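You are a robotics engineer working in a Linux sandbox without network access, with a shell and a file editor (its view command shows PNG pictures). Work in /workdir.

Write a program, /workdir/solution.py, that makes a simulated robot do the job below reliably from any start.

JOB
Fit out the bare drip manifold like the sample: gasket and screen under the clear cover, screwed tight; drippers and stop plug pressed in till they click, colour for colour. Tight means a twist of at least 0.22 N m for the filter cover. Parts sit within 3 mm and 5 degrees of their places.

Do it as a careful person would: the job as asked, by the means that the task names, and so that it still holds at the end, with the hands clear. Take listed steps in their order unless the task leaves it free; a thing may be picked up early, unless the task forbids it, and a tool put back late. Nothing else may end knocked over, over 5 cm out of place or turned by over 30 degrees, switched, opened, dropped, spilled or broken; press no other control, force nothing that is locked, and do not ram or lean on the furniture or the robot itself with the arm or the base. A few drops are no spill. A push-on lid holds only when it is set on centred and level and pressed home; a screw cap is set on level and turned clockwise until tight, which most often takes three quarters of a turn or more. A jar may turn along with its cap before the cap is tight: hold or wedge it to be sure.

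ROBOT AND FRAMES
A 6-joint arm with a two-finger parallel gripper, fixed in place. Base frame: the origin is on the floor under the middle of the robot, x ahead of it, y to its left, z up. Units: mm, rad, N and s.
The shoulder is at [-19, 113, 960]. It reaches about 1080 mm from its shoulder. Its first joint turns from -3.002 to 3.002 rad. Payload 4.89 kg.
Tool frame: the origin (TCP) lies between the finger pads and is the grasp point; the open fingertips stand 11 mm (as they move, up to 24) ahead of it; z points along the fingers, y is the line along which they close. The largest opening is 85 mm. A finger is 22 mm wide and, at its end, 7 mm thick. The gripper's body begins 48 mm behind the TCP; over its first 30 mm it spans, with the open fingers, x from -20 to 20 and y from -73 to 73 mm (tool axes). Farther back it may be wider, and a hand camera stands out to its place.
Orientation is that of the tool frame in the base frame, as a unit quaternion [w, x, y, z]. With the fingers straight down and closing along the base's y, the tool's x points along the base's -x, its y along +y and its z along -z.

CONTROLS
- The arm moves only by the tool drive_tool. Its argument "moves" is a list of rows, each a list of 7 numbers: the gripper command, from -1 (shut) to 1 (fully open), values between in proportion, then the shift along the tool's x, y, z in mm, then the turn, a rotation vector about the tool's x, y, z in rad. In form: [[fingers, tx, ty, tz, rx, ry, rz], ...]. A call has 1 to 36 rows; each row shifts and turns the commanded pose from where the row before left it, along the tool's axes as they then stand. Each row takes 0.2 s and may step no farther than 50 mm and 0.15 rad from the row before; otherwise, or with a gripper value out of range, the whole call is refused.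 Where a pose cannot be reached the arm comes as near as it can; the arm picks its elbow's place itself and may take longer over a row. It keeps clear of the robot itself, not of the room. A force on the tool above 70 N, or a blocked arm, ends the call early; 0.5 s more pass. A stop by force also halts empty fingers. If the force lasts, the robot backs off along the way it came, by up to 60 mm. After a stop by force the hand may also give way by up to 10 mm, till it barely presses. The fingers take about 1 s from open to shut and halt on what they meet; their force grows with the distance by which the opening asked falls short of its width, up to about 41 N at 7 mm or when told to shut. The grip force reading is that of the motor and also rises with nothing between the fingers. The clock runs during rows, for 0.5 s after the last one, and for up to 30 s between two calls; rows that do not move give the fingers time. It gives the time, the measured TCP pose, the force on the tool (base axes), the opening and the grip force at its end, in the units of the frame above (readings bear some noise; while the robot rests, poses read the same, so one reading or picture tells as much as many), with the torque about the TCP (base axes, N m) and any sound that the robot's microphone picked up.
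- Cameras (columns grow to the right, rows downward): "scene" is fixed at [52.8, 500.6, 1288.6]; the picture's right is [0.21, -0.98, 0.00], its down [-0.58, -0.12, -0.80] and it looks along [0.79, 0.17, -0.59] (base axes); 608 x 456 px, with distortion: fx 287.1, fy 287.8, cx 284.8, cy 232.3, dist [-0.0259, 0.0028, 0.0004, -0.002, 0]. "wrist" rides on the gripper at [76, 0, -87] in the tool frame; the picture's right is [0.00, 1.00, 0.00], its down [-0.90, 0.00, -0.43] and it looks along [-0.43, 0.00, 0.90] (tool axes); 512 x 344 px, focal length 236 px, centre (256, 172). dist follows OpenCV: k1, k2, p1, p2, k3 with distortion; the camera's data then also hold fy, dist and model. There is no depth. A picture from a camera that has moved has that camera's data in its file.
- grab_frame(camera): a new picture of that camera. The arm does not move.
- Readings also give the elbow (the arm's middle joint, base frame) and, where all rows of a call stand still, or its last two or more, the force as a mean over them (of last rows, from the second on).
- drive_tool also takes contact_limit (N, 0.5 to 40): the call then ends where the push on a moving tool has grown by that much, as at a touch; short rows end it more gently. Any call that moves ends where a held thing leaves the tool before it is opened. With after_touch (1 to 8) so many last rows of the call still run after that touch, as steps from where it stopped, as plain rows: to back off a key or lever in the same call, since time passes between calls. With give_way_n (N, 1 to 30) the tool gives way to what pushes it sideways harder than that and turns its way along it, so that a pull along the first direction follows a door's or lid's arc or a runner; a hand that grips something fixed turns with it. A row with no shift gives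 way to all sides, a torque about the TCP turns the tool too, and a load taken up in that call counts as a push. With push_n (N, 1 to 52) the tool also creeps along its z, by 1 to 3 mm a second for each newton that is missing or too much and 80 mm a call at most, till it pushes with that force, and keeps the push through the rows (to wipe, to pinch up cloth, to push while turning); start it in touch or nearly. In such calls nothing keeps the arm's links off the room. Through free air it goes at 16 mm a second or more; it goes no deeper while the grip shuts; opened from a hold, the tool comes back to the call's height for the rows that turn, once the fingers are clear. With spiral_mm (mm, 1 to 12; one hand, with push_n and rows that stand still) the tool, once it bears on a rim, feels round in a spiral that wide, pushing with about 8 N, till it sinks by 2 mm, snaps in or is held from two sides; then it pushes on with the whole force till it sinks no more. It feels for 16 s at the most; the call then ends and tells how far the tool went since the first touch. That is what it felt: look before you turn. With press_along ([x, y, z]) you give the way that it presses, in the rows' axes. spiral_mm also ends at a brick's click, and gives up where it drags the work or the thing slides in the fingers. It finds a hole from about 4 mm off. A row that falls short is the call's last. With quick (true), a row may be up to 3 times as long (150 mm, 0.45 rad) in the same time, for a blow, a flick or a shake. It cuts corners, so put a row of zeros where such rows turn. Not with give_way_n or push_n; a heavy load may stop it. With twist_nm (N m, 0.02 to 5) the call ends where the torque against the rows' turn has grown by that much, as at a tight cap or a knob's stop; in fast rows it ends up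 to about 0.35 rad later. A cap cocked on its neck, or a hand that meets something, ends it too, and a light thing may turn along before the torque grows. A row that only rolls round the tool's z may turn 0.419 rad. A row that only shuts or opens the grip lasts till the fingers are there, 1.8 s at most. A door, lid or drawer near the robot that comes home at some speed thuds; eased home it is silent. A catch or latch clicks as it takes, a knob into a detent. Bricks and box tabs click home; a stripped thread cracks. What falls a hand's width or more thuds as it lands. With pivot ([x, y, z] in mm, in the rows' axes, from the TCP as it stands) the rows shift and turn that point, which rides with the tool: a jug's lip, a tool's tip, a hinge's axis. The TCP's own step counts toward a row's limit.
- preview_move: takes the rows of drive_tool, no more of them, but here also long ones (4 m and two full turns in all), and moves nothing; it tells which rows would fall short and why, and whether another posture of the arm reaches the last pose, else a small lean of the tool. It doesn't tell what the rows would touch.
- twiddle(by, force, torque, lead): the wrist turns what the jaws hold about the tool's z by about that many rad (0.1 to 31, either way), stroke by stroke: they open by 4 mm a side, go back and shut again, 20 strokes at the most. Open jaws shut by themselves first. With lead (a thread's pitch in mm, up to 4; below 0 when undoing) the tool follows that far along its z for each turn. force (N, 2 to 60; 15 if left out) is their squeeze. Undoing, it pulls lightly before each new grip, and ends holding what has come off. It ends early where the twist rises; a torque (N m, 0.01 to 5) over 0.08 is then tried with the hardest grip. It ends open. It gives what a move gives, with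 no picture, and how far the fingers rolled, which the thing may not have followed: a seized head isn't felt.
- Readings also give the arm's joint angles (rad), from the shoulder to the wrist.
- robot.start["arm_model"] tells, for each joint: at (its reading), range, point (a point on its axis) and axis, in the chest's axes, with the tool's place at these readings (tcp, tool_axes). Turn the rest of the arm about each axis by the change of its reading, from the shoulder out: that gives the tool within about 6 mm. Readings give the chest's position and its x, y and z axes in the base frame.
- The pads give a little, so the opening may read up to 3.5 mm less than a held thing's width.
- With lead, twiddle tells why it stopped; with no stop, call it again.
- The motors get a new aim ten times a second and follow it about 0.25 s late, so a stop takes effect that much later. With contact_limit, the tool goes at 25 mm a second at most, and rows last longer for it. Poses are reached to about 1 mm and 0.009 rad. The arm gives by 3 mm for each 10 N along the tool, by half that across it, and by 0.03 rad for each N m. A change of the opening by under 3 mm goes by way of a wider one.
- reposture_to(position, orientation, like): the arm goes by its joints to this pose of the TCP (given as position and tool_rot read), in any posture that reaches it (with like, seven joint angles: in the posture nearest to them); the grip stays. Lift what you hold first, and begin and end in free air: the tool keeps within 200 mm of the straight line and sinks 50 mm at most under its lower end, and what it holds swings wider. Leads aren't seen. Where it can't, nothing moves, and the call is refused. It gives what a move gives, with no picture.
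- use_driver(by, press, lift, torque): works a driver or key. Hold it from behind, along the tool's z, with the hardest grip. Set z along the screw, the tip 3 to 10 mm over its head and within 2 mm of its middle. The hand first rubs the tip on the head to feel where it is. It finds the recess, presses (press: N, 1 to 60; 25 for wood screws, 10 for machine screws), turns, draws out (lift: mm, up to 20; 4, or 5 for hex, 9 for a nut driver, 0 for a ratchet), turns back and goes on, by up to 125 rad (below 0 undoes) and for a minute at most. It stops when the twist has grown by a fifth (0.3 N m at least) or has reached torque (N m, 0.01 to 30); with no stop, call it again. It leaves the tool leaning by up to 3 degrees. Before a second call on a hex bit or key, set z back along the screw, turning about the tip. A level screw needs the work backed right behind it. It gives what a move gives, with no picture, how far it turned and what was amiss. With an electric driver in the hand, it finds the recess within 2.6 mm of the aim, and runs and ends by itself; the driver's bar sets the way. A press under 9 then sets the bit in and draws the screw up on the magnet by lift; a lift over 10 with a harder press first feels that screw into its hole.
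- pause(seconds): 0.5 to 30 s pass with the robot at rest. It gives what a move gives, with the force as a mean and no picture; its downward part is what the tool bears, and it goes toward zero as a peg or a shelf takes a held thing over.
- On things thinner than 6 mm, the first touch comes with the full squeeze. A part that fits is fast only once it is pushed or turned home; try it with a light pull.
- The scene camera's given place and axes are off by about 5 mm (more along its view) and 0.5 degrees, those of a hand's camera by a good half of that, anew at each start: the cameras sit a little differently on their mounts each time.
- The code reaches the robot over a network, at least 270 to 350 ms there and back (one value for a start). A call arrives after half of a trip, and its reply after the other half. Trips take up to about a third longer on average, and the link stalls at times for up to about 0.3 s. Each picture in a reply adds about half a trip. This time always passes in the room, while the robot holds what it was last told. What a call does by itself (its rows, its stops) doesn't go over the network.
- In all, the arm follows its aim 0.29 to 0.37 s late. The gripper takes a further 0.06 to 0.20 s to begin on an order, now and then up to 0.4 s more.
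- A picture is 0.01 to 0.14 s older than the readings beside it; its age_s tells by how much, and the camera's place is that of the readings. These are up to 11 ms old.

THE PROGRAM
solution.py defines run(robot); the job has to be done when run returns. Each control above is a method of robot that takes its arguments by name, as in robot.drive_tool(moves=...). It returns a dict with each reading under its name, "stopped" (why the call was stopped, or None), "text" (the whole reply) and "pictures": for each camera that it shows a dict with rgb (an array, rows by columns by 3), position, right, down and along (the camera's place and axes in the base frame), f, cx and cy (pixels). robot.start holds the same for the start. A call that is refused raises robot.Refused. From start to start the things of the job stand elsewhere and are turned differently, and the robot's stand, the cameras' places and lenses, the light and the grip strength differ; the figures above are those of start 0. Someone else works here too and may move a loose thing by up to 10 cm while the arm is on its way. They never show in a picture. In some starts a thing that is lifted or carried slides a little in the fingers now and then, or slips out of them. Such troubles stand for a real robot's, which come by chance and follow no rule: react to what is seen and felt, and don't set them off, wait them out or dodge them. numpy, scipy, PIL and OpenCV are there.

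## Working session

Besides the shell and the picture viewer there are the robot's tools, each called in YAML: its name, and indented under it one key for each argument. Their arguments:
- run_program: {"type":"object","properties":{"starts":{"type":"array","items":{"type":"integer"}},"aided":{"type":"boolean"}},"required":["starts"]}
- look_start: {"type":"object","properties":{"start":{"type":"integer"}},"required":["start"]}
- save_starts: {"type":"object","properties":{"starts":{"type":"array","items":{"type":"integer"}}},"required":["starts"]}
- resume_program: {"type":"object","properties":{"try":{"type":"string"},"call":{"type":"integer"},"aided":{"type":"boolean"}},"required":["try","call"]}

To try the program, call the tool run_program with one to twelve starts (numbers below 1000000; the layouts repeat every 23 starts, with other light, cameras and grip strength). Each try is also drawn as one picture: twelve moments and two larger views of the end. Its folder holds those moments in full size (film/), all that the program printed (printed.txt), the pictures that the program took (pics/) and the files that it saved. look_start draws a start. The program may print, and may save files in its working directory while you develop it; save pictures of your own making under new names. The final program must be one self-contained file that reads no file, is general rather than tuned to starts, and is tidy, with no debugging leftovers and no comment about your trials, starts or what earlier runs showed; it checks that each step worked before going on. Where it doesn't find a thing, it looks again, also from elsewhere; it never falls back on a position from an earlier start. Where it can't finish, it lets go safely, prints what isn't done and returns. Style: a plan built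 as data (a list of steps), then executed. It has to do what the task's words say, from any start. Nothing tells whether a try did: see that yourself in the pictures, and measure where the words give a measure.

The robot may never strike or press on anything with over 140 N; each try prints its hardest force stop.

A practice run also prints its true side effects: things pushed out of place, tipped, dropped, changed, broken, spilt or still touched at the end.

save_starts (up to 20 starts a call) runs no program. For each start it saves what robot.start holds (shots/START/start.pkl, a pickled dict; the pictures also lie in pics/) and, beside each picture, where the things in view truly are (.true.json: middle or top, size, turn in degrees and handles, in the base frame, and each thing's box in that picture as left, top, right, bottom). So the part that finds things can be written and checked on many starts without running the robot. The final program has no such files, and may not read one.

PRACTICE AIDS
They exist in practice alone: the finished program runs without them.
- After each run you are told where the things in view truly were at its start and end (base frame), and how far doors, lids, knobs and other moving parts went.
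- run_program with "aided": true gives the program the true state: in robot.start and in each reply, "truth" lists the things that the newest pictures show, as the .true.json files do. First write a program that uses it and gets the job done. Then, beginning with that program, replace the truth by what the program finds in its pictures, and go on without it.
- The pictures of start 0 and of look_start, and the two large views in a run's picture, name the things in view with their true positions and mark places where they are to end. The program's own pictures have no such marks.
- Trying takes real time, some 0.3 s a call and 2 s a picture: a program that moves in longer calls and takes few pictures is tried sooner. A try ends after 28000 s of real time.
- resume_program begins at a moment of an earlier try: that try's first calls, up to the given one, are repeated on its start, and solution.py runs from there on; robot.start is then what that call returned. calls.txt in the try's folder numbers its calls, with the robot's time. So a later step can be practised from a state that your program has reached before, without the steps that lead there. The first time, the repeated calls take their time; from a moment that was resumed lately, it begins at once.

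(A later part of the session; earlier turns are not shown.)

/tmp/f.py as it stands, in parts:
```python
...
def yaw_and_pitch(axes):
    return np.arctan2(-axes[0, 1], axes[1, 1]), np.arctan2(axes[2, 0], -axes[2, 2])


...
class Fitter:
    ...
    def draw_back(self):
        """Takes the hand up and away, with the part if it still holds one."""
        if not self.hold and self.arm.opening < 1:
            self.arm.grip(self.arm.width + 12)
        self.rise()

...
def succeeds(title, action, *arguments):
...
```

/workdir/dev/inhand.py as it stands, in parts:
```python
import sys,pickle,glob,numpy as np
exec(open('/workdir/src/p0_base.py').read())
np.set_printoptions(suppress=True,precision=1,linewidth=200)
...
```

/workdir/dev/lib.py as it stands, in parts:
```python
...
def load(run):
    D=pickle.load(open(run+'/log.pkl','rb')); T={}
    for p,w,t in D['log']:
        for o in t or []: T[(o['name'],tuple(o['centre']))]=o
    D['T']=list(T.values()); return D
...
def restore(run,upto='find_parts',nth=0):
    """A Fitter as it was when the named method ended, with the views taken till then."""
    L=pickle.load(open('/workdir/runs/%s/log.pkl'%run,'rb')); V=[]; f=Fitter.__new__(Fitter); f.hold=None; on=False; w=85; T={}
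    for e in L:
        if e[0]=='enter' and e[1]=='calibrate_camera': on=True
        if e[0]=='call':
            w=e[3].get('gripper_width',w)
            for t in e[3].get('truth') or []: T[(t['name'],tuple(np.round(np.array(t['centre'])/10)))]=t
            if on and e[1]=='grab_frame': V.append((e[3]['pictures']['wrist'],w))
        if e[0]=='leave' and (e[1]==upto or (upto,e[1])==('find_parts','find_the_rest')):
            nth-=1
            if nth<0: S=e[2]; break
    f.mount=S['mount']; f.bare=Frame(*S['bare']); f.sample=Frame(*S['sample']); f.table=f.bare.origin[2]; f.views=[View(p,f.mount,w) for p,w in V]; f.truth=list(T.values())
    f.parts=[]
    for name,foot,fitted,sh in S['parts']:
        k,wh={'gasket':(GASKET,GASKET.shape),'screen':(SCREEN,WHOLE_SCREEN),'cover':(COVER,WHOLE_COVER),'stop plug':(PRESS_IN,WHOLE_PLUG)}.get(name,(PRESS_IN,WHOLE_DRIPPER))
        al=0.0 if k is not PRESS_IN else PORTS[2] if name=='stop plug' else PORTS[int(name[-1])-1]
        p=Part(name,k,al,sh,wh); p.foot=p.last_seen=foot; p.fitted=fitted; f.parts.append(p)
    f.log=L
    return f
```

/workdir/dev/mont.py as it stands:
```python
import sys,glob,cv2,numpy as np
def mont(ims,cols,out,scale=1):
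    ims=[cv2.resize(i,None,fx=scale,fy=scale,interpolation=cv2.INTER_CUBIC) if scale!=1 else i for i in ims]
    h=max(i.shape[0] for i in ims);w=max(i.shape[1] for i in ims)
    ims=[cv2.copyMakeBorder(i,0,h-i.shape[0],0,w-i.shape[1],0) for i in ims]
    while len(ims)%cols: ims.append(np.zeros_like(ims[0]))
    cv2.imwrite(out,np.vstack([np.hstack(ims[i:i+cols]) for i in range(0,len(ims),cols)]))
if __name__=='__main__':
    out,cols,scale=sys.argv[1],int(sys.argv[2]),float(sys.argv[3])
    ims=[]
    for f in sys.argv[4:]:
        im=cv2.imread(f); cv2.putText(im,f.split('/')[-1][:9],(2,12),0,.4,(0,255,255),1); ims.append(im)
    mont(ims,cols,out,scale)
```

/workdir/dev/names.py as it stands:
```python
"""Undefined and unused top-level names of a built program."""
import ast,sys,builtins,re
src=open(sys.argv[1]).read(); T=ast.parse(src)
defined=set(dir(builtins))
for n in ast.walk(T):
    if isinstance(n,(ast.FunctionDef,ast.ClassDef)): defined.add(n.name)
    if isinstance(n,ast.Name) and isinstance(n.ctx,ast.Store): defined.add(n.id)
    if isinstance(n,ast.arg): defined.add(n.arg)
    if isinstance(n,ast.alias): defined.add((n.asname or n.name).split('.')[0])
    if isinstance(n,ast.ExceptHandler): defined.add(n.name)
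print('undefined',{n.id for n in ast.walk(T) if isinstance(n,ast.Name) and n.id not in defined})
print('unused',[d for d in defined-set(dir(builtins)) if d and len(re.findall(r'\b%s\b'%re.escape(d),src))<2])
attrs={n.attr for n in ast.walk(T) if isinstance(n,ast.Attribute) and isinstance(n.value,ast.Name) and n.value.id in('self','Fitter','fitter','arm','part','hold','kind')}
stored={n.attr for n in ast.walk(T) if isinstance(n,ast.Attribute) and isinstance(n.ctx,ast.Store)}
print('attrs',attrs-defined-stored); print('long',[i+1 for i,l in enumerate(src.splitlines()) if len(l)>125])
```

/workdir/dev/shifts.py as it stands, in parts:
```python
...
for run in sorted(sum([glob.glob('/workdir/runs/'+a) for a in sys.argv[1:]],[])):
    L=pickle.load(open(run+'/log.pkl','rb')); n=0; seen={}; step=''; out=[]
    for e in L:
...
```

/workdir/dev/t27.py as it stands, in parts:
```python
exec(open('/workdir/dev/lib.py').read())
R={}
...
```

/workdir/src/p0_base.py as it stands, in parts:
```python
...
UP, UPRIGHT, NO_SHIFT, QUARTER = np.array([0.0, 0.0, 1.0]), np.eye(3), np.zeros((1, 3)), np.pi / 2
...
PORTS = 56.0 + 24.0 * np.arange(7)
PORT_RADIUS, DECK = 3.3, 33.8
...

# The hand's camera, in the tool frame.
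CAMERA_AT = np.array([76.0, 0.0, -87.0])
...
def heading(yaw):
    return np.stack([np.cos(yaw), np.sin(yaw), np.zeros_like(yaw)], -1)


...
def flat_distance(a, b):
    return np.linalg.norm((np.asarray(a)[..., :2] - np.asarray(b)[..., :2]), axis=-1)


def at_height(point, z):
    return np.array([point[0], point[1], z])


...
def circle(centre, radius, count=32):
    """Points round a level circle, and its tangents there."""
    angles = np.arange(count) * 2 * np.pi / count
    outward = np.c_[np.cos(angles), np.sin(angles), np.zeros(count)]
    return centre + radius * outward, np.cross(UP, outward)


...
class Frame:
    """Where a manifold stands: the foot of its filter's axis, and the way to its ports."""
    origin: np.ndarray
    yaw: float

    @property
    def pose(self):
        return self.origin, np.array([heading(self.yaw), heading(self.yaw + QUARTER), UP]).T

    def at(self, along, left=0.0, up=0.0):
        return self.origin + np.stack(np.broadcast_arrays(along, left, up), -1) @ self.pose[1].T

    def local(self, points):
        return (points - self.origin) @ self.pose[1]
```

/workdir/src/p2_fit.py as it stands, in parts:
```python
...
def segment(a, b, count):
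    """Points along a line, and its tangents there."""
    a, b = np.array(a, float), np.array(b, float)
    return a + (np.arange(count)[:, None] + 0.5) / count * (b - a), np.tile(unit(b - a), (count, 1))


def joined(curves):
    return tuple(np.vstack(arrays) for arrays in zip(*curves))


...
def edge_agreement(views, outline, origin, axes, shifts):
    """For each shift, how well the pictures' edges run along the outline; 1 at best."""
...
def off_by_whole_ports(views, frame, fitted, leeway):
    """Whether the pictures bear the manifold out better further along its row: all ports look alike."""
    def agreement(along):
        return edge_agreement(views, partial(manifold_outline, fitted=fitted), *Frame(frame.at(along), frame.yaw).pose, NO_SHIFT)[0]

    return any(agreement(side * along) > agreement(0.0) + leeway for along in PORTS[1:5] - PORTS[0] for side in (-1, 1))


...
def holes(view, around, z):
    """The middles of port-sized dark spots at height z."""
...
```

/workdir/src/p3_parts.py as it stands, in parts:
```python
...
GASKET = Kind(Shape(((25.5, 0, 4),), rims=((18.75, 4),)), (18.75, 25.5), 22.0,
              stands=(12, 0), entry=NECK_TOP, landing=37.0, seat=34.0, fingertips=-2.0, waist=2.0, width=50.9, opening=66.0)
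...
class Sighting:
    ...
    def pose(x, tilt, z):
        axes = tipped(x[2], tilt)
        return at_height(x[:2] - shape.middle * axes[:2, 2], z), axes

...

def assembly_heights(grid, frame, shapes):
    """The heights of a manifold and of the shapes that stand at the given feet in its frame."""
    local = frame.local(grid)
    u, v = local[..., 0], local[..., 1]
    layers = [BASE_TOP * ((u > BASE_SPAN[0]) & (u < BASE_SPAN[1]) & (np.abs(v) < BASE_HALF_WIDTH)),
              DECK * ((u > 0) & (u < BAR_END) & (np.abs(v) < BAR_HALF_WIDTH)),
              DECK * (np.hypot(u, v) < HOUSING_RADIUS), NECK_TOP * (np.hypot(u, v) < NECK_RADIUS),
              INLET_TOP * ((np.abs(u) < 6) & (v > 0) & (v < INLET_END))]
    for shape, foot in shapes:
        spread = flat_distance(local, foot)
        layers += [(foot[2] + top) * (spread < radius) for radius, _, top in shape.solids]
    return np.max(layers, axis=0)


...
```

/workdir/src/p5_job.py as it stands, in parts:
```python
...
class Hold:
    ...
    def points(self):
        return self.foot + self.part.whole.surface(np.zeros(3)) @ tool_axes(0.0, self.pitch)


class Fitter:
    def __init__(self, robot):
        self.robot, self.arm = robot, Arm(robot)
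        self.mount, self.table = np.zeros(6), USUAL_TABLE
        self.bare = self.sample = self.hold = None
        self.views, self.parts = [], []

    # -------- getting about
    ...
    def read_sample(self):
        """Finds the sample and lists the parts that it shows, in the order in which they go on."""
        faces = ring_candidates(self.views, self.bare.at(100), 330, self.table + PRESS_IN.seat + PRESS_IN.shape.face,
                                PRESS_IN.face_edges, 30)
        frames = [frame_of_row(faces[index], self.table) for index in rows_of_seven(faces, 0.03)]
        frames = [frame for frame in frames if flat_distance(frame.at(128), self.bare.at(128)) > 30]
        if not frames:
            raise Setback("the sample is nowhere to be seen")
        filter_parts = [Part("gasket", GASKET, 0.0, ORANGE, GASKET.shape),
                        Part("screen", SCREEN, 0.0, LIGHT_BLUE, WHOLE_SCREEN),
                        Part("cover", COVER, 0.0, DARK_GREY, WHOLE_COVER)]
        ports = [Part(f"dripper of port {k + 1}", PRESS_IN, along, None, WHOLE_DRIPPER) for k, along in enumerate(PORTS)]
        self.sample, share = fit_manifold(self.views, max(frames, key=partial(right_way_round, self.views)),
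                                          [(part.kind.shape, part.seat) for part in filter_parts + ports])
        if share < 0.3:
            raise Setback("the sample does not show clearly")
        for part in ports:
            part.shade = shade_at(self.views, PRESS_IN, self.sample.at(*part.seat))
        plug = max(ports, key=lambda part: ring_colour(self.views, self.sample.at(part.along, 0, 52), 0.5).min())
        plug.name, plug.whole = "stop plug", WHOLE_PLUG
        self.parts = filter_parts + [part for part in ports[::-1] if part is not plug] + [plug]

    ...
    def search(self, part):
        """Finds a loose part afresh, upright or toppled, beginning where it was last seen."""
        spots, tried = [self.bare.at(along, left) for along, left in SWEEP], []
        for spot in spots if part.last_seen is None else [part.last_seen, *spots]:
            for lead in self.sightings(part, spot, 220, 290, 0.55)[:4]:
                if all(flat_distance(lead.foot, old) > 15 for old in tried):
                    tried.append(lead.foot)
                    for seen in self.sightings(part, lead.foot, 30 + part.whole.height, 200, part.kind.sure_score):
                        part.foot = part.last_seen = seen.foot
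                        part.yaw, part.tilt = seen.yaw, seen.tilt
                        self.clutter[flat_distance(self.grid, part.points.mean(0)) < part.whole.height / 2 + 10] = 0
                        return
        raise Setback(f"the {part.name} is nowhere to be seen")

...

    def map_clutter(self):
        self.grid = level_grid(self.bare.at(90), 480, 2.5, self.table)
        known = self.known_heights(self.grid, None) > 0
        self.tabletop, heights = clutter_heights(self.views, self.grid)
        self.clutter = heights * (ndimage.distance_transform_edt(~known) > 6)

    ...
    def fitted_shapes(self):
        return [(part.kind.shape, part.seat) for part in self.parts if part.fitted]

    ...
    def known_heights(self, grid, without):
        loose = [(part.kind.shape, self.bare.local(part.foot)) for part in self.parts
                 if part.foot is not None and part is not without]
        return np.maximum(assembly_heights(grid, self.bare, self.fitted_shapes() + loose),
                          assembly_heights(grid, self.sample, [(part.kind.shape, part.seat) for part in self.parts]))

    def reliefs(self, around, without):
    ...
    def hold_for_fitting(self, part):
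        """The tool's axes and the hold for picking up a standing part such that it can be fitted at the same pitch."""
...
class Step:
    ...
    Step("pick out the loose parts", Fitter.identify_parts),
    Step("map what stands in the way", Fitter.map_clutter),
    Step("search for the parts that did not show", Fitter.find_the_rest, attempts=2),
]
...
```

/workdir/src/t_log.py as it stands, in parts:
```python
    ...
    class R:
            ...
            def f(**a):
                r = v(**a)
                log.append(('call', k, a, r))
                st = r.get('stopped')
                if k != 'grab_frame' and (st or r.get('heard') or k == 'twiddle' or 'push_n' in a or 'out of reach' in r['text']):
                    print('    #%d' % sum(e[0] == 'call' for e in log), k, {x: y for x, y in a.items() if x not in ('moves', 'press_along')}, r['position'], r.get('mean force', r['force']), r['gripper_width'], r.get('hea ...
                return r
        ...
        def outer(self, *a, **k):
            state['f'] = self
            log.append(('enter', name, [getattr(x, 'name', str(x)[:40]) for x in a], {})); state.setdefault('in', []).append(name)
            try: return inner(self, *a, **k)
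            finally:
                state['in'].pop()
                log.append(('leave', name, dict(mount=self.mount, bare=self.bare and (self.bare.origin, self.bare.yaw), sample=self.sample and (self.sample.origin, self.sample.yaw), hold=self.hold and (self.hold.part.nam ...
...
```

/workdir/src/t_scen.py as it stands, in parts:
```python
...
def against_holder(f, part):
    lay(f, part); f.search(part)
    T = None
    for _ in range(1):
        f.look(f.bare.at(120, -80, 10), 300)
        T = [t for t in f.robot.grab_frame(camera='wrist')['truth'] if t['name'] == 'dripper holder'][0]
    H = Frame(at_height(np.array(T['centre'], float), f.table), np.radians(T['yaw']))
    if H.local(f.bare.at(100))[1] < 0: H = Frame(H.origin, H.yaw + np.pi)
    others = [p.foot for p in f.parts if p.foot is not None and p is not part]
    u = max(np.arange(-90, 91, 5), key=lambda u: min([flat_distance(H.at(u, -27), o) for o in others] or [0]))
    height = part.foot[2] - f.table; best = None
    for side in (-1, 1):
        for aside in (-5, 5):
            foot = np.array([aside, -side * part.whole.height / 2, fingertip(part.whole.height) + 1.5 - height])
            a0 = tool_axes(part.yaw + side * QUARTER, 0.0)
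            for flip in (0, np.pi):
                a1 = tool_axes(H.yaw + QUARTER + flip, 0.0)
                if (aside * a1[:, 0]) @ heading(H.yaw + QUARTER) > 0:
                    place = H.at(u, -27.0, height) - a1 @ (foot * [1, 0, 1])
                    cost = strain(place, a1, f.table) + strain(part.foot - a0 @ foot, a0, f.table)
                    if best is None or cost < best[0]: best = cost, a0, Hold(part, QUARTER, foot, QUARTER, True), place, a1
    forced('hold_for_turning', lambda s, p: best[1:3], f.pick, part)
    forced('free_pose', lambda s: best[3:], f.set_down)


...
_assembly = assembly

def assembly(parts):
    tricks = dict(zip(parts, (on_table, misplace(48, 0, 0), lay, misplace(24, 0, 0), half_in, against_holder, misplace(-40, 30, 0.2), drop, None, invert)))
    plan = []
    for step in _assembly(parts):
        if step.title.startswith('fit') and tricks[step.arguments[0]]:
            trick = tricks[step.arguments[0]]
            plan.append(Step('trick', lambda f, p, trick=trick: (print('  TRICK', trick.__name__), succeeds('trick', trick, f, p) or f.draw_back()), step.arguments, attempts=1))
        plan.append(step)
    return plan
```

View /workdir/v/a.png

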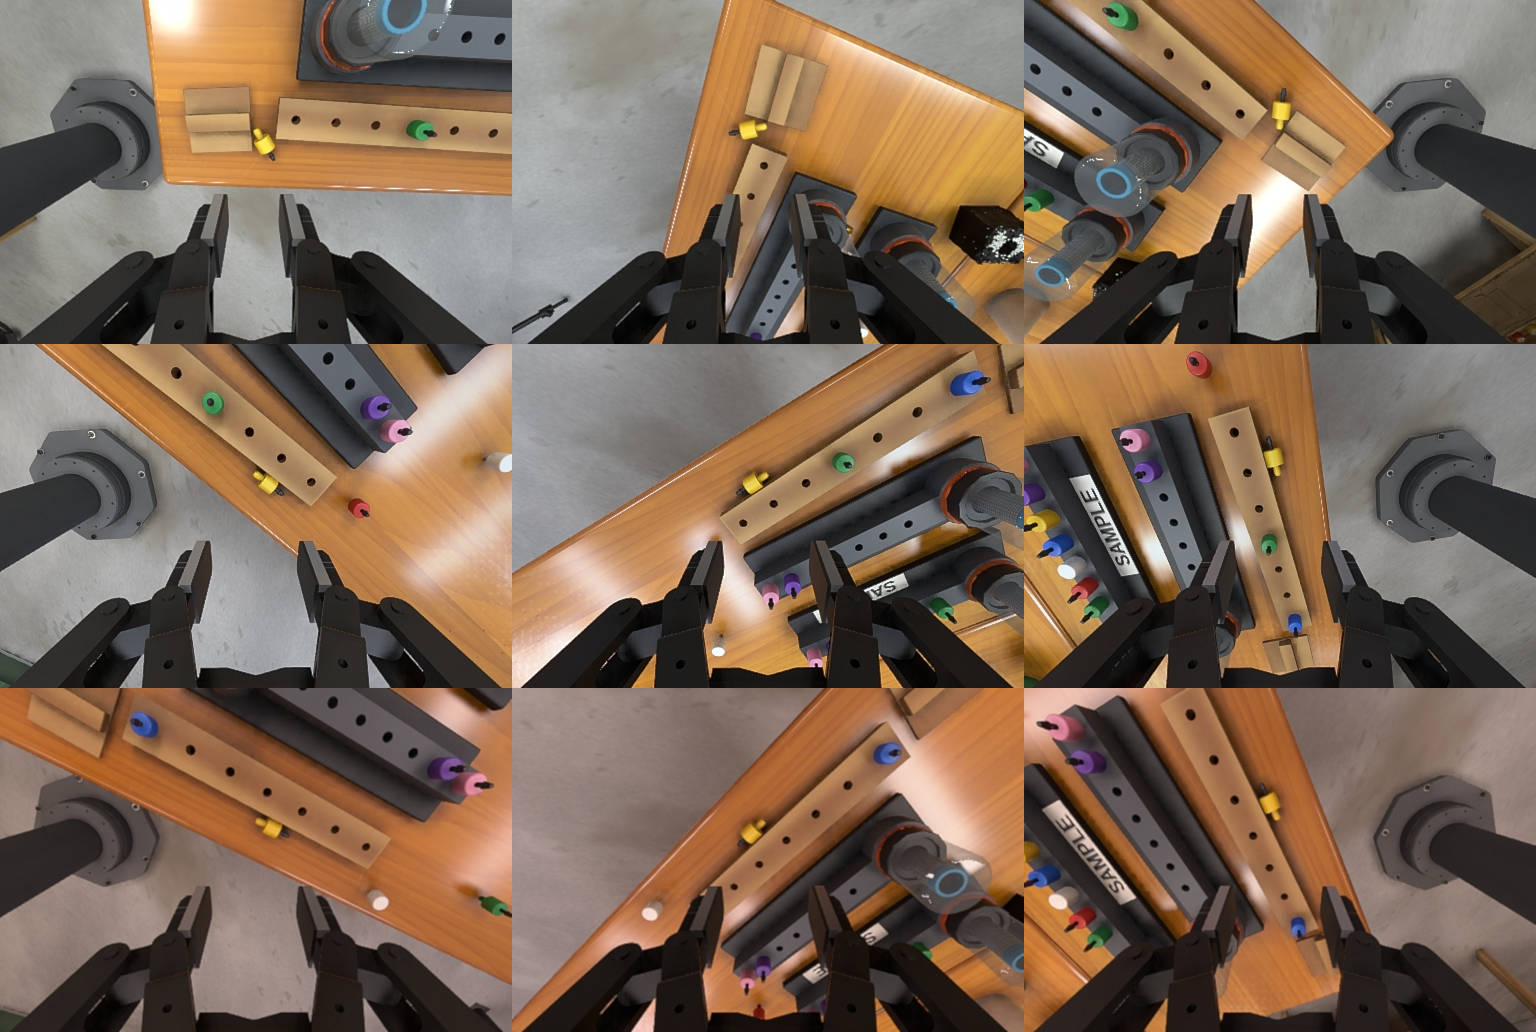

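```bash
cd /workdir; python - <<'E'
import pickle,numpy as np,glob,json
exec(open('src/p0_base.py').read())
np.set_printoptions(suppress=True,precision=0,linewidth=200)
for run in sorted(glob.glob('runs/02[0-4]_*')):
    s=int(run.split('start')[1])
    try: L=[e for e in pickle.load(open(run+'/log.pkl','rb')) if e[0]=='call']
    except Exception as ex: continue
    T={}
    for e in L[:70]:
        for t in e[3].get('truth') or []: T[(t['name'],tuple(np.round(np.array(t['centre'])/10)))]=t
    g=lambda n:[t for t in T.values() if t['name'].startswith(n)]
    if not g('bare') or not g('dripper holder'): continue
    m=g('bare')[0]; y=np.radians(m['yaw']); F=Frame(at_height(np.array(m['centre'])-89*heading(y)-3*heading(y+np.pi/2),740),y)
    h=g('dripper holder')[0]; r=g('gasket rest')[0]; H=Frame(np.array(h['centre']),np.radians(h['yaw']))
    print(s%23,F.local(np.array(h['centre'])),round(h['yaw']-m['yaw']),h['size'],'rest',F.local(np.array(r['centre'])),round(r['yaw']-m['yaw']),r['size'],[list(H.local(np.array(t['centre']))[:2].round()) for t in T.values() if t['name'] in('dripper','stop plug') and t['centre'][2] in (762,756)].__repr__().replace('np.float64',''))
E
```

```text
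20 [ 68. -71.   7.] -1 [248.0, 36.0, 14.0] rest [-108.  -71.    6.] 4 [60.0, 60.0, 12.0] [[(0.0), (0.0)], [(-36.0), (0.0)], [(36.0), (-0.0)], [(-72.0), (-1.0)]]
21 [ 86. -74.   7.] -2 [248.0, 36.0, 14.0] rest [-116.  -61.    6.] 0 [60.0, 60.0, 12.0] [[(36.0), (0.0)]]
22 [ 82. -78.   7.] 4 [248.0, 36.0, 14.0] rest [-98. -67.   6.] 2 [60.0, 60.0, 12.0] [[(0.0), (0.0)], [(-108.0), (-0.0)]]
0 [103. -80.   7.] -3 [248.0, 36.0, 14.0] rest [-106.  -48.    6.] 2 [60.0, 60.0, 12.0] [[(0.0), (0.0)], [(-108.0), (-0.0)], [(-36.0), (-0.0)], [(36.0), (0.0)]]
1 [ 63. -80.   7.] -3 [248.0, 36.0, 14.0] rest [-135.  -50.    6.] -5 [60.0, 60.0, 12.0] [[(0.0), (0.0)], [(72.0), (0.0)], [(-35.0), (-0.0)], [(37.0), (0.0)]]
2 [ 85. -78.   7.] -1 [248.0, 36.0, 14.0] rest [-102.  -50.    6.] 3 [60.0, 60.0, 12.0] [[(72.0), (0.0)]]
3 [ 73. -84.   7.] -5 [248.0, 36.0, 14.0] rest [-115.  -59.    6.] -14 [60.0, 60.0, 12.0] [[(0.0), (0.0)], [(71.0), (0.0)], [(-109.0), (0.0)], [(-72.0), (0.0)]]
4 [ 96. -77.   7.] 3 [248.0, 36.0, 14.0] rest [-103.  -35.    6.] -4 [60.0, 60.0, 12.0] [[(-109.0), (-0.0)], [(71.0), (-1.0)]]
5 [ 91. -81.   7.] 4 [248.0, 36.0, 14.0] rest [-104.  -73.    6.] 1 [60.0, 60.0, 12.0] [[(0.0), (0.0)], [(-37.0), (-0.0)], [(-72.0), (-0.0)]]
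6 [ 87. -74.   7.] 0 [248.0, 36.0, 14.0] rest [-102.  -74.    6.] -1 [60.0, 60.0, 12.0] [[(-108.0), (-0.0)], [(72.0), (0.0)]]
7 [ 87. -81.   7.] 2 [248.0, 36.0, 14.0] rest [-90. -79.   6.] 11 [60.0, 60.0, 12.0] [[(108.0), (0.0)], [(-72.0), (-0.0)]]
8 [ 69. -79.   7.] 1 [248.0, 36.0, 14.0] rest [-103.  -68.    6.] 0 [60.0, 60.0, 12.0] [[(0.0), (0.0)], [(108.0), (0.0)], [(-107.0), (0.0)]]
17 [ 78. -79.   7.] -4 [248.0, 36.0, 14.0] rest [-122.  -65.    6.] 2 [60.0, 60.0, 12.0] [[(0.0), (0.0)], [(-108.0), (0.0)], [(36.0), (0.0)], [(-72.0), (0.0)]]
21 [ 86. -74.   7.] -2 [248.0, 36.0, 14.0] rest [-116.  -61.    6.] 0 [60.0, 60.0, 12.0] [[(36.0), (0.0)]]
4 [ 95. -78.   7.] 3 [248.0, 36.0, 14.0] rest [-103.  -35.    6.] -4 [60.0, 60.0, 12.0] [[(-108.0), (1.0)], [(72.0), (0.0)]]
17 [ 78. -79.   7.] -4 [248.0, 36.0, 14.0] rest [-122.  -64.    6.] 2 [60.0, 60.0, 12.0] [[(0.0), (0.0)], [(-108.0), (0.0)], [(36.0), (0.0)], [(-72.0), (0.0)]]
20 [ 68. -71.   7.] -1 [248.0, 36.0, 14.0] rest [-108.  -71.    6.] 4 [60.0, 60.0, 12.0] [[(0.0), (0.0)], [(-36.0), (0.0)], [(36.0), (-0.0)], [(-72.0), (-1.0)]]
22 [ 82. -78.   7.] 4 [248.0, 36.0, 14.0] rest [-99. -67.   6.] 1 [60.0, 60.0, 12.0] [[(0.0), (0.0)], [(-108.0), (-0.0)]]
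9 [ 125. -104.    7.] -1 [248.0, 36.0, 14.0] rest [-99. -93.   6.] -4 [60.0, 60.0, 12.0] [[(0.0), (0.0)], [(-108.0), (0.0)]]
10 [ 82. -89.   7.] 7 [248.0, 36.0, 14.0] rest [-120.  -74.    6.] 5 [60.0, 60.0, 12.0] [[(72.0), (-1.0)], [(-108.0), (0.0)], [(-36.0), (-1.0)]]
11 [ 66. -74.   7.] 0 [248.0, 36.0, 14.0] rest [-148.  -66.    6.] -1 [60.0, 60.0, 12.0] [[(72.0), (0.0)], [(-108.0), (-1.0)], [(35.0), (0.0)], [(-72.0), (-0.0)]]
12 [ 69. -76.   7.] -1 [248.0, 36.0, 14.0] rest [-104.  -86.    6.] -4 [60.0, 60.0, 12.0] [[(-108.0), (-0.0)], [(36.0), (0.0)]]
13 [ 70. -74.   7.] -2 [248.0, 36.0, 14.0] rest [-121.  -51.    6.] -2 [60.0, 60.0, 12.0] [[(-36.0), (-0.0)]]
14 [ 46. -84.   7.] -3 [248.0, 36.0, 14.0] rest [-130.  -77.    6.] -6 [60.0, 60.0, 12.0] [[(108.0), (-0.0)], [(72.0), (-0.0)], [(-108.0), (1.0)], [(-36.0), (0.0)], [(36.0), (-0.0)]]
15 [ 95. -80.   7.] 1 [248.0, 36.0, 14.0] rest [-104.  -51.    6.] 4 [60.0, 60.0, 12.0] [[(0.0), (0.0)], [(108.0), (-1.0)], [(36.0), (-1.0)], [(-72.0), (-0.0)]]
16 [ 83. -77.   7.] -4 [248.0, 36.0, 14.0] rest [-90. -64.   6.] 3 [60.0, 60.0, 12.0] [[(72.0), (0.0)], [(-107.0), (-0.0)], [(-35.0), (-0.0)]]
17 [ 78. -79.   7.] -4 [248.0, 36.0, 14.0] rest [-122.  -65.    6.] 2 [60.0, 60.0, 12.0] [[(0.0), (0.0)], [(-108.0), (0.0)], [(36.0), (0.0)], [(-72.0), (0.0)]]
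17 [ 78. -79.   7.] -4 [248.0, 36.0, 14.0] rest [-122.  -65.    6.] 2 [60.0, 60.0, 12.0] [[(0.0), (0.0)], [(-108.0), (0.0)], [(36.0), (0.0)], [(-72.0), (0.0)]]
20 [ 68. -71.   7.] -1 [248.0, 36.0, 14.0] rest [-108.  -71.    6.] 4 [60.0, 60.0, 12.0] [[(0.0), (0.0)], [(-36.0), (0.0)], [(36.0), (-0.0)], [(-72.0), (-1.0)]]
22 [ 82. -78.   7.] 4 [248.0, 36.0, 14.0] rest [-99. -67.   6.] 1 [60.0, 60.0, 12.0] [[(0.0), (0.0)], [(-108.0), (-0.0)]]
12 [ 69. -76.   7.] -1 [248.0, 36.0, 14.0] rest [-104.  -86.    6.] -4 [60.0, 60.0, 12.0] [[(-108.0), (-0.0)], [(36.0), (0.0)]]
13 [ 70. -74.   7.] -2 [248.0, 36.0, 14.0] rest [-121.  -51.    6.] -2 [60.0, 60.0, 12.0] [[(-36.0), (-0.0)]]
16 [ 83. -77.   7.] -4 [248.0, 36.0, 14.0] rest [-90. -64.   6.] 3 [60.0, 60.0, 12.0] [[(72.0), (0.0)], [(-107.0), (-0.0)], [(-35.0), (-0.0)]]
```

```bash
cd /workdir; cp -r src src_v2; python - <<'E'
import re
def sub(f,a,b):
    s=open(f).read(); assert s.count(a)==1,(f,a,s.count(a)); open(f,'w').write(s.replace(a,b))
sub('src/p0_base.py','''# The hand's camera, in the tool frame.''','''# The wooden stands: half their length, half their width and their height. The rest's ridge is left out.
HOLDER, HOLDER_HOLES, GASKET_REST = (124.0, 18.0, 14.0), 36.0 * np.arange(-3, 4), (32.0, 32.0, 8.0)

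# The hand's camera, in the tool frame.''')
sub('src/p0_base.py','''"""Where a manifold stands: the foot of its filter's axis, and the way to its ports."""''','''"""Where a long thing stands; for a manifold, the foot of its filter's axis and the way to its ports."""''')
sub('src/p2_fit.py','''    def agreement(along):
        return edge_agreement(views, partial(manifold_outline, fitted=fitted), *Frame(frame.at(along), frame.yaw).pose, NO_SHIFT)[0]

    return any(agreement(side * along) > agreement(0.0) + leeway for along in PORTS[1:5] - PORTS[0] for side in (-1, 1))
''','''    def agreement(along):
        return edge_agreement(views, partial(manifold_outline, fitted=fitted), frame.at(along), frame.pose[1], NO_SHIFT)[0]

    return any(agreement(side * along) > agreement(0.0) + leeway for along in PORTS[1:5] - PORTS[0] for side in (-1, 1))
''')
sub('src/p3_parts.py','''def assembly_heights(''','''def holder_outline(_eye):
    """The edges of the top of the drippers' holder, in its frame."""
    long, wide, top = HOLDER
    return joined([segment([-long, v, top], [long, v, top], 30) for v in (-wide, wide)]
                  + [segment([u, -wide, top], [u, wide, top], 10) for u in (-long, long)]
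                  + [circle([along, 0, top], PORT_RADIUS, 6) for along in HOLDER_HOLES])


def find_holder(views, hole):
    """Where the holder stands, given the point of the table under one of its holes."""
    guesses = []
    for yaw in np.radians(np.arange(0, 180, 0.5)):
        shifts = np.outer(HOLDER_HOLES, heading(yaw))
        score = edge_agreement(views, holder_outline, *Frame(hole, yaw).pose, shifts)
        guesses.append((score.max(), Frame(hole + shifts[score.argmax()], yaw)))
    return max(guesses, key=lambda guess: guess[0])[1]


def block_heights(grid, frame, size):
    return size[2] * (np.abs(frame.local(grid)[..., :2]) < size[:2]).all(-1)


def assembly_heights(''')
sub('src/p5_job.py','''        self.views, self.parts = [], []
''','''        self.views, self.parts, self.blocks = [], [], []
''')
sub('src/p5_job.py','''                        part.foot = part.last_seen = seen.foot
                        part.yaw, part.tilt = seen.yaw, seen.tilt
                        self.clutter[flat_distance(self.grid, part.points.mean(0)) < part.whole.height / 2 + 10] = 0
                        return
''','''                        moved = part.last_seen is None or flat_distance(seen.foot, part.last_seen) > 3
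                        part.foot = part.last_seen = seen.foot
                        part.yaw, part.tilt = seen.yaw, seen.tilt
                        if moved:
                            self.clutter[flat_distance(self.grid, part.points.mean(0)) < part.whole.height / 2 + 10] = 0
                        return
''')
sub('src/p5_job.py','''    def map_clutter(self):
''','''    def map_stands(self):
        """Enters in the map the wooden stands, which hardly differ from the table; the parts on them give them away."""
        raised = [part for part in self.parts if part.foot is not None and part.foot[2] > self.table + 2]
        for part in {part.kind: part for part in raised}.values():
            spot = at_height(part.foot, self.table)
            self.blocks.append((Frame(spot, self.bare.yaw), GASKET_REST) if part.kind is GASKET
                               else (find_holder(self.views, spot), HOLDER))

    def map_clutter(self):
''')
sub('src/p5_job.py','''        return np.maximum(assembly_heights(grid, self.bare, self.fitted_shapes() + loose),
                          assembly_heights(grid, self.sample, [(part.kind.shape, part.seat) for part in self.parts]))
''','''        return np.max([assembly_heights(grid, self.bare, self.fitted_shapes() + loose),
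                       assembly_heights(grid, self.sample, [(part.kind.shape, part.seat) for part in self.parts]),
                       *(block_heights(grid, frame, size) for frame, size in self.blocks)], axis=0)
''')
sub('src/p5_job.py','''    Step("map what stands in the way", Fitter.map_clutter),
''','''    Step("map the stands that they are on", Fitter.map_stands),
    Step("map what else stands in the way", Fitter.map_clutter),
''')
sub('dev/lib.py',"f.hold=None; on=False","f.hold=None; f.blocks=[]; on=False")
E
cat > dev/t28.py <<'E'
exec(open('/workdir/dev/lib.py').read())
np.set_printoptions(suppress=True,precision=1,linewidth=200)
for run in sorted(glob.glob('/workdir/runs/02[0-3]_*')):
    run=run.split('/')[-1]
    try: f=restore(run)
    except Exception as e: print(run,'x',e); continue
    t0=time.time(); f.map_stands()
    h=[t for t in f.truth if t['name']=='dripper holder'][0]; r=[t for t in f.truth if t['name']=='gasket rest'][0]
    o=[]
    for fr,size in f.blocks:
        t=h if size is HOLDER else r
        o.append('%s %s %.1f'%(t['name'][:6],fr.local(np.array(t['centre']))[:2],(np.degrees(fr.yaw)-t['yaw']+90)%180-90))
    print(run,o,'%.1fs'%(time.time()-t0))
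E
python dev/t28.py
```

```text
020_start54 x Ran out of input
020_start55 x Ran out of input
020_start56 x Ran out of input
020_start57 x Ran out of input
020_start58 x Ran out of input
020_start59 x Ran out of input
020_start60 x Ran out of input
020_start61 x Ran out of input
020_start62 x Ran out of input
020_start63 x Ran out of input
020_start64 x Ran out of input
020_start65 x Ran out of input
021_start66 ['gasket [-0.8 -0.4] -3.9', 'drippe [-1.  -0.5] 0.5'] 4.9s
021_start67 ['gasket [-0.9 -2.3] -0.4', 'drippe [1.6 1.1] -0.5'] 5.5s
021_start68 ['gasket [-1.   0.2] -1.2', 'drippe [ 0.1 -0.6] 0.0'] 6.4s
021_start69 ['gasket [-1.1 -1.1] -2.0', 'drippe [-1.1 -1.7] 0.0'] 5.9s
021_start70 ['gasket [-0.1 -1.5] 4.6', 'drippe [-0.6 -1.5] 0.0'] 6.2s
021_start71 ['gasket [-1.3 -1.2] -2.9', 'drippe [-1.2 -0.9] 0.0'] 6.4s
021_start72 ['gasket [-0.4 -2.3] 13.9', 'drippe [-0.1 -1.9] 0.0'] 5.8s
021_start73 ['gasket [-1.5 -0.6] 3.4', 'drippe [0.9 0.3] -0.5'] 5.4s
021_start74 ['gasket [-1.1 -2.3] -1.6', 'drippe [-0.7 -0.9] -0.5'] 4.9s
021_start75 ['gasket [-1.4 -1.6] 0.8', 'drippe [-1.1 -1.3] 0.0'] 5.9s
021_start76 ['gasket [ 0.8 -1.1] -11.6', 'drippe [ 0.9 -0.4] 0.0'] 5.8s
021_start77 ['gasket [0.3 1.6] 0.1', 'drippe [-0.3  1.3] 0.0'] 6.0s
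022_start63 ['gasket [ 0.3 -2. ] -2.1', 'drippe [-0.9  1.6] 0.0'] 5.4s
022_start67 ['gasket [-1.2 -2.2] -0.4', 'drippe [1.6 1. ] -0.5'] 5.9s
022_start73 ['gasket [-1.3 -1.3] 3.2', 'drippe [ 0.6 -0. ] -0.5'] 5.6s
023_start63 ['gasket [ 0.5 -2.2] -2.1', 'drippe [-1.   1.5] 0.0'] 5.5s
023_start66 ['gasket [-0.7 -0.4] -3.9', 'drippe [-0.9 -0.5] 0.5'] 6.0s
023_start68 ['gasket [-1.  -0.6] -1.4', 'drippe [-0.2 -0.5] 0.0'] 5.4s
023_start78 ['gasket [-1.  -0.4] 4.2', 'drippe [0.8 0.1] 0.0'] 5.5s
023_start79 ['gasket [-2.2 -0.4] -4.8', 'drippe [-1.6 -0.3] 0.0'] 5.8s
023_start80 ['gasket [0.6 0.3] 1.0', 'drippe [0.8 1.4] -0.5'] 5.8s
023_start81 ['gasket [ 1.9 -0. ] 4.0', 'drippe [-2.6 -1. ] -0.5'] 5.4s
023_start82 ['gasket [ 0.7 -1.9] 1.9', 'drippe [ 0.7 -1.8] 0.0'] 4.9s
023_start83 ['gasket [1.3 1.6] 6.3', 'drippe [0.7 1. ] 0.0'] 4.9s
023_start84 ['gasket [0.1 2. ] -3.8', 'drippe [-0.7  1.5] 0.0'] 5.2s
023_start85 ['gasket [1.8 1.4] -2.9', 'drippe [-1.4 -1.1] 0.0'] 5.0s
023_start86 ['gasket [ 0.4 -1.7] -2.1', 'drippe [-1.1  1.1] 0.0'] 4.9s
```

```bash
cd /workdir; cat > dev/t29.py <<'E'
exec(open('/workdir/dev/lib.py').read())
np.set_printoptions(suppress=True,precision=1,linewidth=200)
for run in sorted(glob.glob('/workdir/runs/02[13]_*'))[:21]:
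    run=run.split('/')[-1]
    if run in ('023_start66','023_start68'): continue
    f=restore(run); R=[]
    for mode in (0,1):
        if mode: f.map_stands()
        f.map_clutter(); o=[]; feet=[p.foot for p in f.parts]
        for p in f.parts:
            if p.foot is not None and p.name!='cover' and p.name!='screen':
                a,h=f.hold_for_fitting(p); o.append(np.degrees(yaw_and_pitch(a)))
            p.fitted=True; p.foot=None
        for p,ft in zip(f.parts,feet): p.foot=ft; p.fitted=False
        R.append(np.array(o))
    print(run,[(i,R[0][i].round().tolist(),R[1][i].round().tolist()) for i in range(len(R[0])) if abs(R[0][i]-R[1][i]).max()>1],flush=True)
E
timeout 570 python dev/t29.py
```

```text
021_start66 [(3, [9.0, 10.0], [27.0, 5.0]), (5, [-141.0, 5.0], [-141.0, 10.0])]
021_start67 [(1, [12.0, 0.0], [90.0, 0.0]), (4, [12.0, 0.0], [36.0, 0.0])]
021_start68 []
021_start69 [(1, [3.0, 0.0], [-3.0, 0.0])]
021_start70 [(4, [96.0, 0.0], [-42.0, 5.0])]
021_start71 [(1, [58.0, 10.0], [76.0, 10.0]), (2, [64.0, 0.0], [136.0, -5.0]), (6, [58.0, 0.0], [-44.0, 10.0])]
021_start72 []
021_start73 [(1, [131.0, 0.0], [-25.0, 0.0]), (3, [-37.0, 35.0], [-115.0, 35.0])]
021_start74 [(2, [52.0, 5.0], [112.0, 5.0])]
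021_start75 [(2, [-12.0, 0.0], [90.0, 0.0])]
021_start76 [(4, [9.0, 0.0], [-93.0, 5.0])]
021_start77 [(1, [99.0, 0.0], [135.0, 0.0]), (2, [51.0, 0.0], [45.0, 0.0]), (3, [51.0, 0.0], [135.0, 0.0])]
023_start63 [(3, [-86.0, 35.0], [-170.0, 35.0])]
```

```bash
cd /workdir; grep -n -A60 "TRICK lay" runs/024_start66/trace.txt | sed -n 1,62p | cut -c1-230; echo; grep -n -B8 -A12 "did not close" runs/024_start82/trace.txt | cut -c1-230
```

```text
39:  TRICK lay
40-    pick part d(tool) [ 0.57  0.32 -0.33] share 0.67 mis 0.15 w 64.0 pitch -30
41-    #169 drive_tool {} [434.4, 821.0, 916.2] [-0.2, -0.6, 0.2] 44.4    REACH out of reach, approached as far as the arm can: row 29 (row 29: joint 3 at its end (1 is at the shoulder); short by 28.0 mm and 0.017 rad)
42-joints allow a turn about the tool's z of: [1.222, -4.712]
43-ch
44-    #172 drive_tool {'contact_limit': 3} [453.0, 841.8, 772.9] [0.2, -0.7, 0.3] 44.4   stopped in row 23: the force on the tool changed by as much as was asked; t 
45-    #173 drive_tool {'push_n': 2} [452.1, 841.7, 772.9] [0.17, -0.19, 1.69] 44.4    
46-done: trick
47-    sightings cover [412. 881. 765.] (220, 290) [415.9 885.3 764.2] y135 t90 s0.85 | [ 178.5 1027.8  764.2] y331 t90 s0.57
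48-    sightings cover [416. 885. 764.] (90, 200) [416.7 884.7 764.2] y135 t90 s0.88
49-    #203 drive_tool {} [429.1, 825.8, 906.3] [0.7, -0.4, 0.0] 42.7    REACH out of reach, approached as far as the arm can: row 25 (row 25: joint 3 at its end (1 is at the shoulder); short by 26.0 mm and 0.07 rad)
50-joints allow a turn about the tool's z of: [1.222, -4.712]
51-che
52-    #206 drive_tool {'contact_limit': 3} [441.7, 853.7, 786.5] [-0.1, 0.9, 0.8] 42.7   stopped in row 18: the force on the tool changed by as much as was asked; t 
53-    #207 drive_tool {'push_n': 2} [441.9, 854.2, 786.5] [-0.12, -0.21, 1.76] 42.7    
54-    sightings cover [433. 863. 743.] (220, 290) [423.  873.8 739.9] y0 t0 s0.85
55-    sightings cover [423. 874. 740.] (90, 200) [423.5 874.5 739.9] y0 t0 s0.89
56-    pick part d(tool) [ 0.35 -0.   -0.09] share 0.87 mis 0.11 w 63.8 pitch -15
57-    take_aim part d(tool) [ 5.89 -1.49 -1.56] share 0.56 mis 0.24 w 44.4 pitch -15
58-    take_aim manifold d(tool) [-0.13 -0.22  0.03] dyaw 0.05 share 0.93
59-    take_aim part d(tool) [ 0.24 -0.31 -0.06] share 0.42 mis 0.10 w 44.4 pitch -15
60-    take_aim manifold d(tool) [ 0.31  0.23 -0.08] dyaw -0.04 share 0.87
61-    #246 drive_tool {'contact_limit': 6} [248.7, 659.8, 857.6] [0.2, 0.1, 2.2] 44.4   stopped in row 3: the force on the tool changed by as much as was asked; th 
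62-    #247 drive_tool {'contact_limit': 4} [249.2, 659.9, 857.6] [0.1, -0.6, 0.9] 44.4   stopped in row 3: the force on the tool changed by as much as was asked; th 
63-    #248 drive_tool {'push_n': 8, 'spiral_mm': 3} [248.0, 655.9, 852.4] [-0.73, 0.58, 7.28] 44.4   stopped in row 3: it sank and bears again, or is held from two sides; the c 
64-setback: fit the cover: the cover does not go in
65-    look_at_manifold manifold d(tool) [-3.26  0.66 -0.2 ] dyaw -0.72 share 0.90
66-    take_aim part d(tool) [-2.82  1.19  0.75] share 0.50 mis 0.09 w 44.0 pitch -15
67-    take_aim manifold d(tool) [-0.59  0.2   0.16] dyaw -0.15 share 0.85
68-    take_aim part d(tool) [ 0.05  0.5  -0.01] share 0.47 mis 0.18 w 44.0 pitch -15
69-    take_aim manifold d(tool) [ 0.16 -0.13 -0.04] dyaw -0.05 share 0.87
70-    #266 drive_tool {'contact_limit': 6} [245.4, 657.5, 857.7] [0.7, 0.3, 0.3] 44.0   stopped in row 3: the force on the tool changed by as much as was asked; th 
71-    #267 drive_tool {'contact_limit': 4} [245.2, 657.5, 857.7] [-0.1, -1.0, 0.8] 44.0   stopped in row 3: the force on the tool changed by as much as was asked; th 
72-    #268 drive_tool {'push_n': 8, 'spiral_mm': 3} [244.4, 655.2, 852.8] [-0.58, 0.19, 7.07] 44.0   stopped in row 3: it sank and bears again, or is held from two sides; the c 
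73-setback: fit the cover: the cover does not go in
74-    look_at_manifold manifold d(tool) [-1.34  1.64 -0.09] dyaw 0.11 share 0.88
75-    #282 drive_tool {'contact_limit': 3} [192.2, 880.6, 808.9] [-0.1, 0.5, 0.3] 43.6   stopped in row 21: the force on the tool changed by as much as was asked; t 
76-    #283 drive_tool {'push_n': 2} [192.3, 880.5, 808.9] [0.33, 0.06, 1.83] 43.6    
77-    sightings cover [192. 880. 745.] (220, 290) [192.8 883.7 739.9] y0 t0 s0.85 | [ 17.6 919.5 764.2] y166 t90 s0.56
78-    sightings cover [193. 884. 740.] (90, 200) [192.9 883.6 739.9] y0 t0 s0.87
79-    pick part d(tool) [-0.05 -0.    0.  ] share 0.82 mis 0.18 w 63.8 pitch 0
80-    take_aim part d(tool) [0.2  0.74 0.01] share 0.74 mis 0.18 w 44.1 pitch 1
81-    take_aim manifold d(tool) [-0.05  0.58  0.  ] dyaw 0.04 share 0.91
82-    take_aim part d(tool) [ 0.21  0.26 -0.  ] share 0.63 mis 0.15 w 44.1 pitch -0
83-    take_aim manifold d(tool) [-0.09  0.11  0.  ] dyaw -0.01 share 0.91
84-    #326 drive_tool {'contact_limit': 4} [241.5, 654.6, 843.0] [0.3, 0.6, 0.4] 44.1   stopped in row 4: the force on the tool changed by as much as was asked; th 
85-    #327 drive_tool {'push_n': 8, 'spiral_mm': 3} [243.5, 653.3, 838.2] [-0.84, -0.74, 7.19] 44.1   stopped in row 3: it sank and bears again, or is held from two sides; the c 
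86-done: fit the cover
87-    look_at_manifold manifold d(tool) [0.46 1.   0.03] dyaw 0.25 share 0.78
88-    look_at_manifold manifold d(tool) [ 0.23 -0.4   0.01] dyaw -0.11 share 0.78
89-    look_at_manifold manifold d(tool) [-0.36 -0.72 -0.03] dyaw -0.33 share 0.78
90-    #343 twiddle {'by': 25, 'force': 25, 'torque': 0.3, 'lead': 2.0} [244.3, 654.5, 833.2] [0.1, -0.1, -0.03] 64.4  18.326  
91-    #344 twiddle {'by': 25, 'force': 25, 'torque': 0.3, 'lead': 2.0} [243.9, 654.4, 833.5] [0.02, 0.05, -0.12] 64.2  0.524 the twist at the wrist rose to the torque asked for 
92-    #345 twiddle {'by': 25, 'force': 25, 'torque': 0.3, 'lead': 2.0} [243.8, 654.3, 833.7] [-0.14, -0.12, 0.04] 64.2  0.0 the twist at the wrist rose to the torque asked for 
93-    look_at_manifold manifold d(tool) [0.04 0.11 0.  ] dyaw -0.12 share 0.82
94-    look_at_manifold manifold d(tool) [0.63 0.23 0.03] dyaw 0.22 share 0.82
95-    look_at_manifold manifold d(tool) [-0.22 -0.89 -0.01] dyaw -0.21 share 0.82
96-    seated cover [ 0.23  0.2  -0.2 ] share 0.59 mis 0.10
97-done: screw the cover tight
98-  TRICK act
99-    pick part d(tool) [ 0.24  0.35 -0.02] share 0.97 mis 0.11 w 28.0 pitch -5

153-    pick part d(tool) [0.15 0.33 0.  ] share 0.97 mis 0.06 w 28.4 pitch -0
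154-done: trick
155-    sightings dripper of port 2 [190. 866. 776.] (220, 290) [163.6 878.1 747.8] y332 t90 s0.83
156-    sightings dripper of port 2 [164. 878. 748.] (66, 200) [163.6 877.9 747.8] y332 t90 s0.85
157-    #729 drive_tool {'contact_limit': 3} [173.1, 867.2, 765.2] [0.1, 0.3, 0.8] 15.5   stopped in row 25: the force on the tool changed by as much as was asked; t 
158-    #730 drive_tool {'push_n': 2} [173.1, 867.2, 765.2] [-0.14, -0.41, 2.18] 15.5    
159-    sightings dripper of port 2 [190. 867. 747.] (220, 290) [189.4 866.7 747.8] y1 t90 s0.82
160-    sightings dripper of port 2 [189. 867. 748.] (66, 200) [189.4 866.8 747.8] y0 t90 s0.90
161:setback: fit the dripper of port 2: the fingers did not close on the dripper of port 2
162-    look_at_manifold manifold d(tool) [ 0.27 -0.35  0.02] dyaw 0.05 share 0.83
163-    look_at_manifold manifold d(tool) [-0.29  0.1  -0.02] dyaw -0.11 share 0.83
164-    sightings dripper of port 2 [189. 867. 748.] (220, 290) [208.6 799.2 747.8] y228 t90 s0.80
165-    sightings dripper of port 2 [209. 799. 748.] (66, 200) [208.9 799.1 747.8] y229 t90 s0.85
166-    #801 drive_tool {'contact_limit': 3} [169.6, 866.3, 766.7] [0.4, 0.7, 0.4] 16.1   stopped in row 24: the force on the tool changed by as much as was asked; t 
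167-    #802 drive_tool {'push_n': 2} [169.0, 866.5, 766.5] [0.92, -0.36, 2.37] 16.1    
168-    sightings dripper of port 2 [190. 867. 747.] (220, 290) [186.1 864.6 747.8] y-0 t90 s0.84
169-    sightings dripper of port 2 [186. 865. 748.] (66, 200) [186.  864.5 747.8] y-0 t90 s0.94
170-    #837 drive_tool {'contact_limit': 3} [190.2, 880.8, 769.6] [0.3, -0.4, 0.2] 15.6   stopped in row 21: the force on the tool changed by as much as was asked; t 
171-    #838 drive_tool {'push_n': 2} [190.2, 880.8, 769.5] [-0.26, -0.5, 2.15] 15.6    
172-    sightings dripper of port 2 [171. 886. 742.] (220, 290) [170.2 884.8 740.1] y0 t0 s0.93
173-    sightings dripper of port 2 [170. 885. 740.] (66, 200) [170.  884.9 740.1] y0 t0 s0.98
```

```bash
cd /workdir; python - <<'E'
s=open('src/t_scen.py').read()
i=s.index('def assembly(parts):')
s=s[:i]+'''def assembly(parts):
    tricks = dict(zip(parts, (None, None, None, against_holder, drop, None, None, None, drop, against_holder)))
    plan = []
    for step in _assembly(parts):
        if step.title.startswith('fit') and tricks[step.arguments[0]]:
            trick = tricks[step.arguments[0]]
            plan.append(Step('trick', lambda f, p, trick=trick: (print('  TRICK', trick.__name__), succeeds('trick', trick, f, p) or f.draw_back()), step.arguments, attempts=1))
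            plan.append(step)
    return plan
'''
open('src/t_scen2.py','w').write(s)
E
cat src/p?_*.py src/t_scen2.py src/t_log.py > solution.py; python -m py_compile solution.py; cat src/p?_*.py > /tmp/f.py; python dev/names.py /tmp/f.py
```

```text
undefined set()
unused ['_eye']
attrs set()
long []
```

run_program:
  starts: [63,66,68,81,82,85]
  aided: true

```text
start 63: the simulator could not run this start; take another

start 66: the simulator could not run this start; take another

start 68: the simulator could not run this start; take another

start 81: the simulator could not run this start; take another

start 82: the simulator could not run this start; take another

start 85: the simulator could not run this start; take another
```

```bash
cd /workdir; df -h /workdir /tmp; free -m; ps aux --sort=-%mem | head -5; du -sh runs; ls runs | tail -8
```

```text
Filesystem      Size  Used Avail Use% Mounted on
/dev/vda        252G  5.5G   76G   7% /
/dev/vda        252G  5.5G   76G   7% /
               total        used        free      shared  buff/cache   available
Mem:            3991         356        3531          13         337        3635
Swap:              0           0           0
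USER       PID %CPU %MEM    VSZ   RSS TTY      STAT START   TIME COMMAND
root         1  0.7  0.3  69148 14252 ?        S<Ll 16:43   2:19 /process_api --firecracker-init --addr 0.0.0.0:2024 --max-ws-buffer-size 32768 --block-local-connections --log-vsock-port 5002 --control-vsock-port 5001 --listen-vsock-port 2024 --tcp-readiness-only --auth-required
agent      552  0.0  0.1   6036  5060 ?        Ss   16:44   0:00 bash /dev/fd/3
agent     5462  0.0  0.1   7112  4216 ?        R    21:54   0:00 ps aux --sort=-%mem
3.9G	runs
024_start82
024_start85
025_start63
025_start66
025_start68
025_start81
025_start82
025_start85
```

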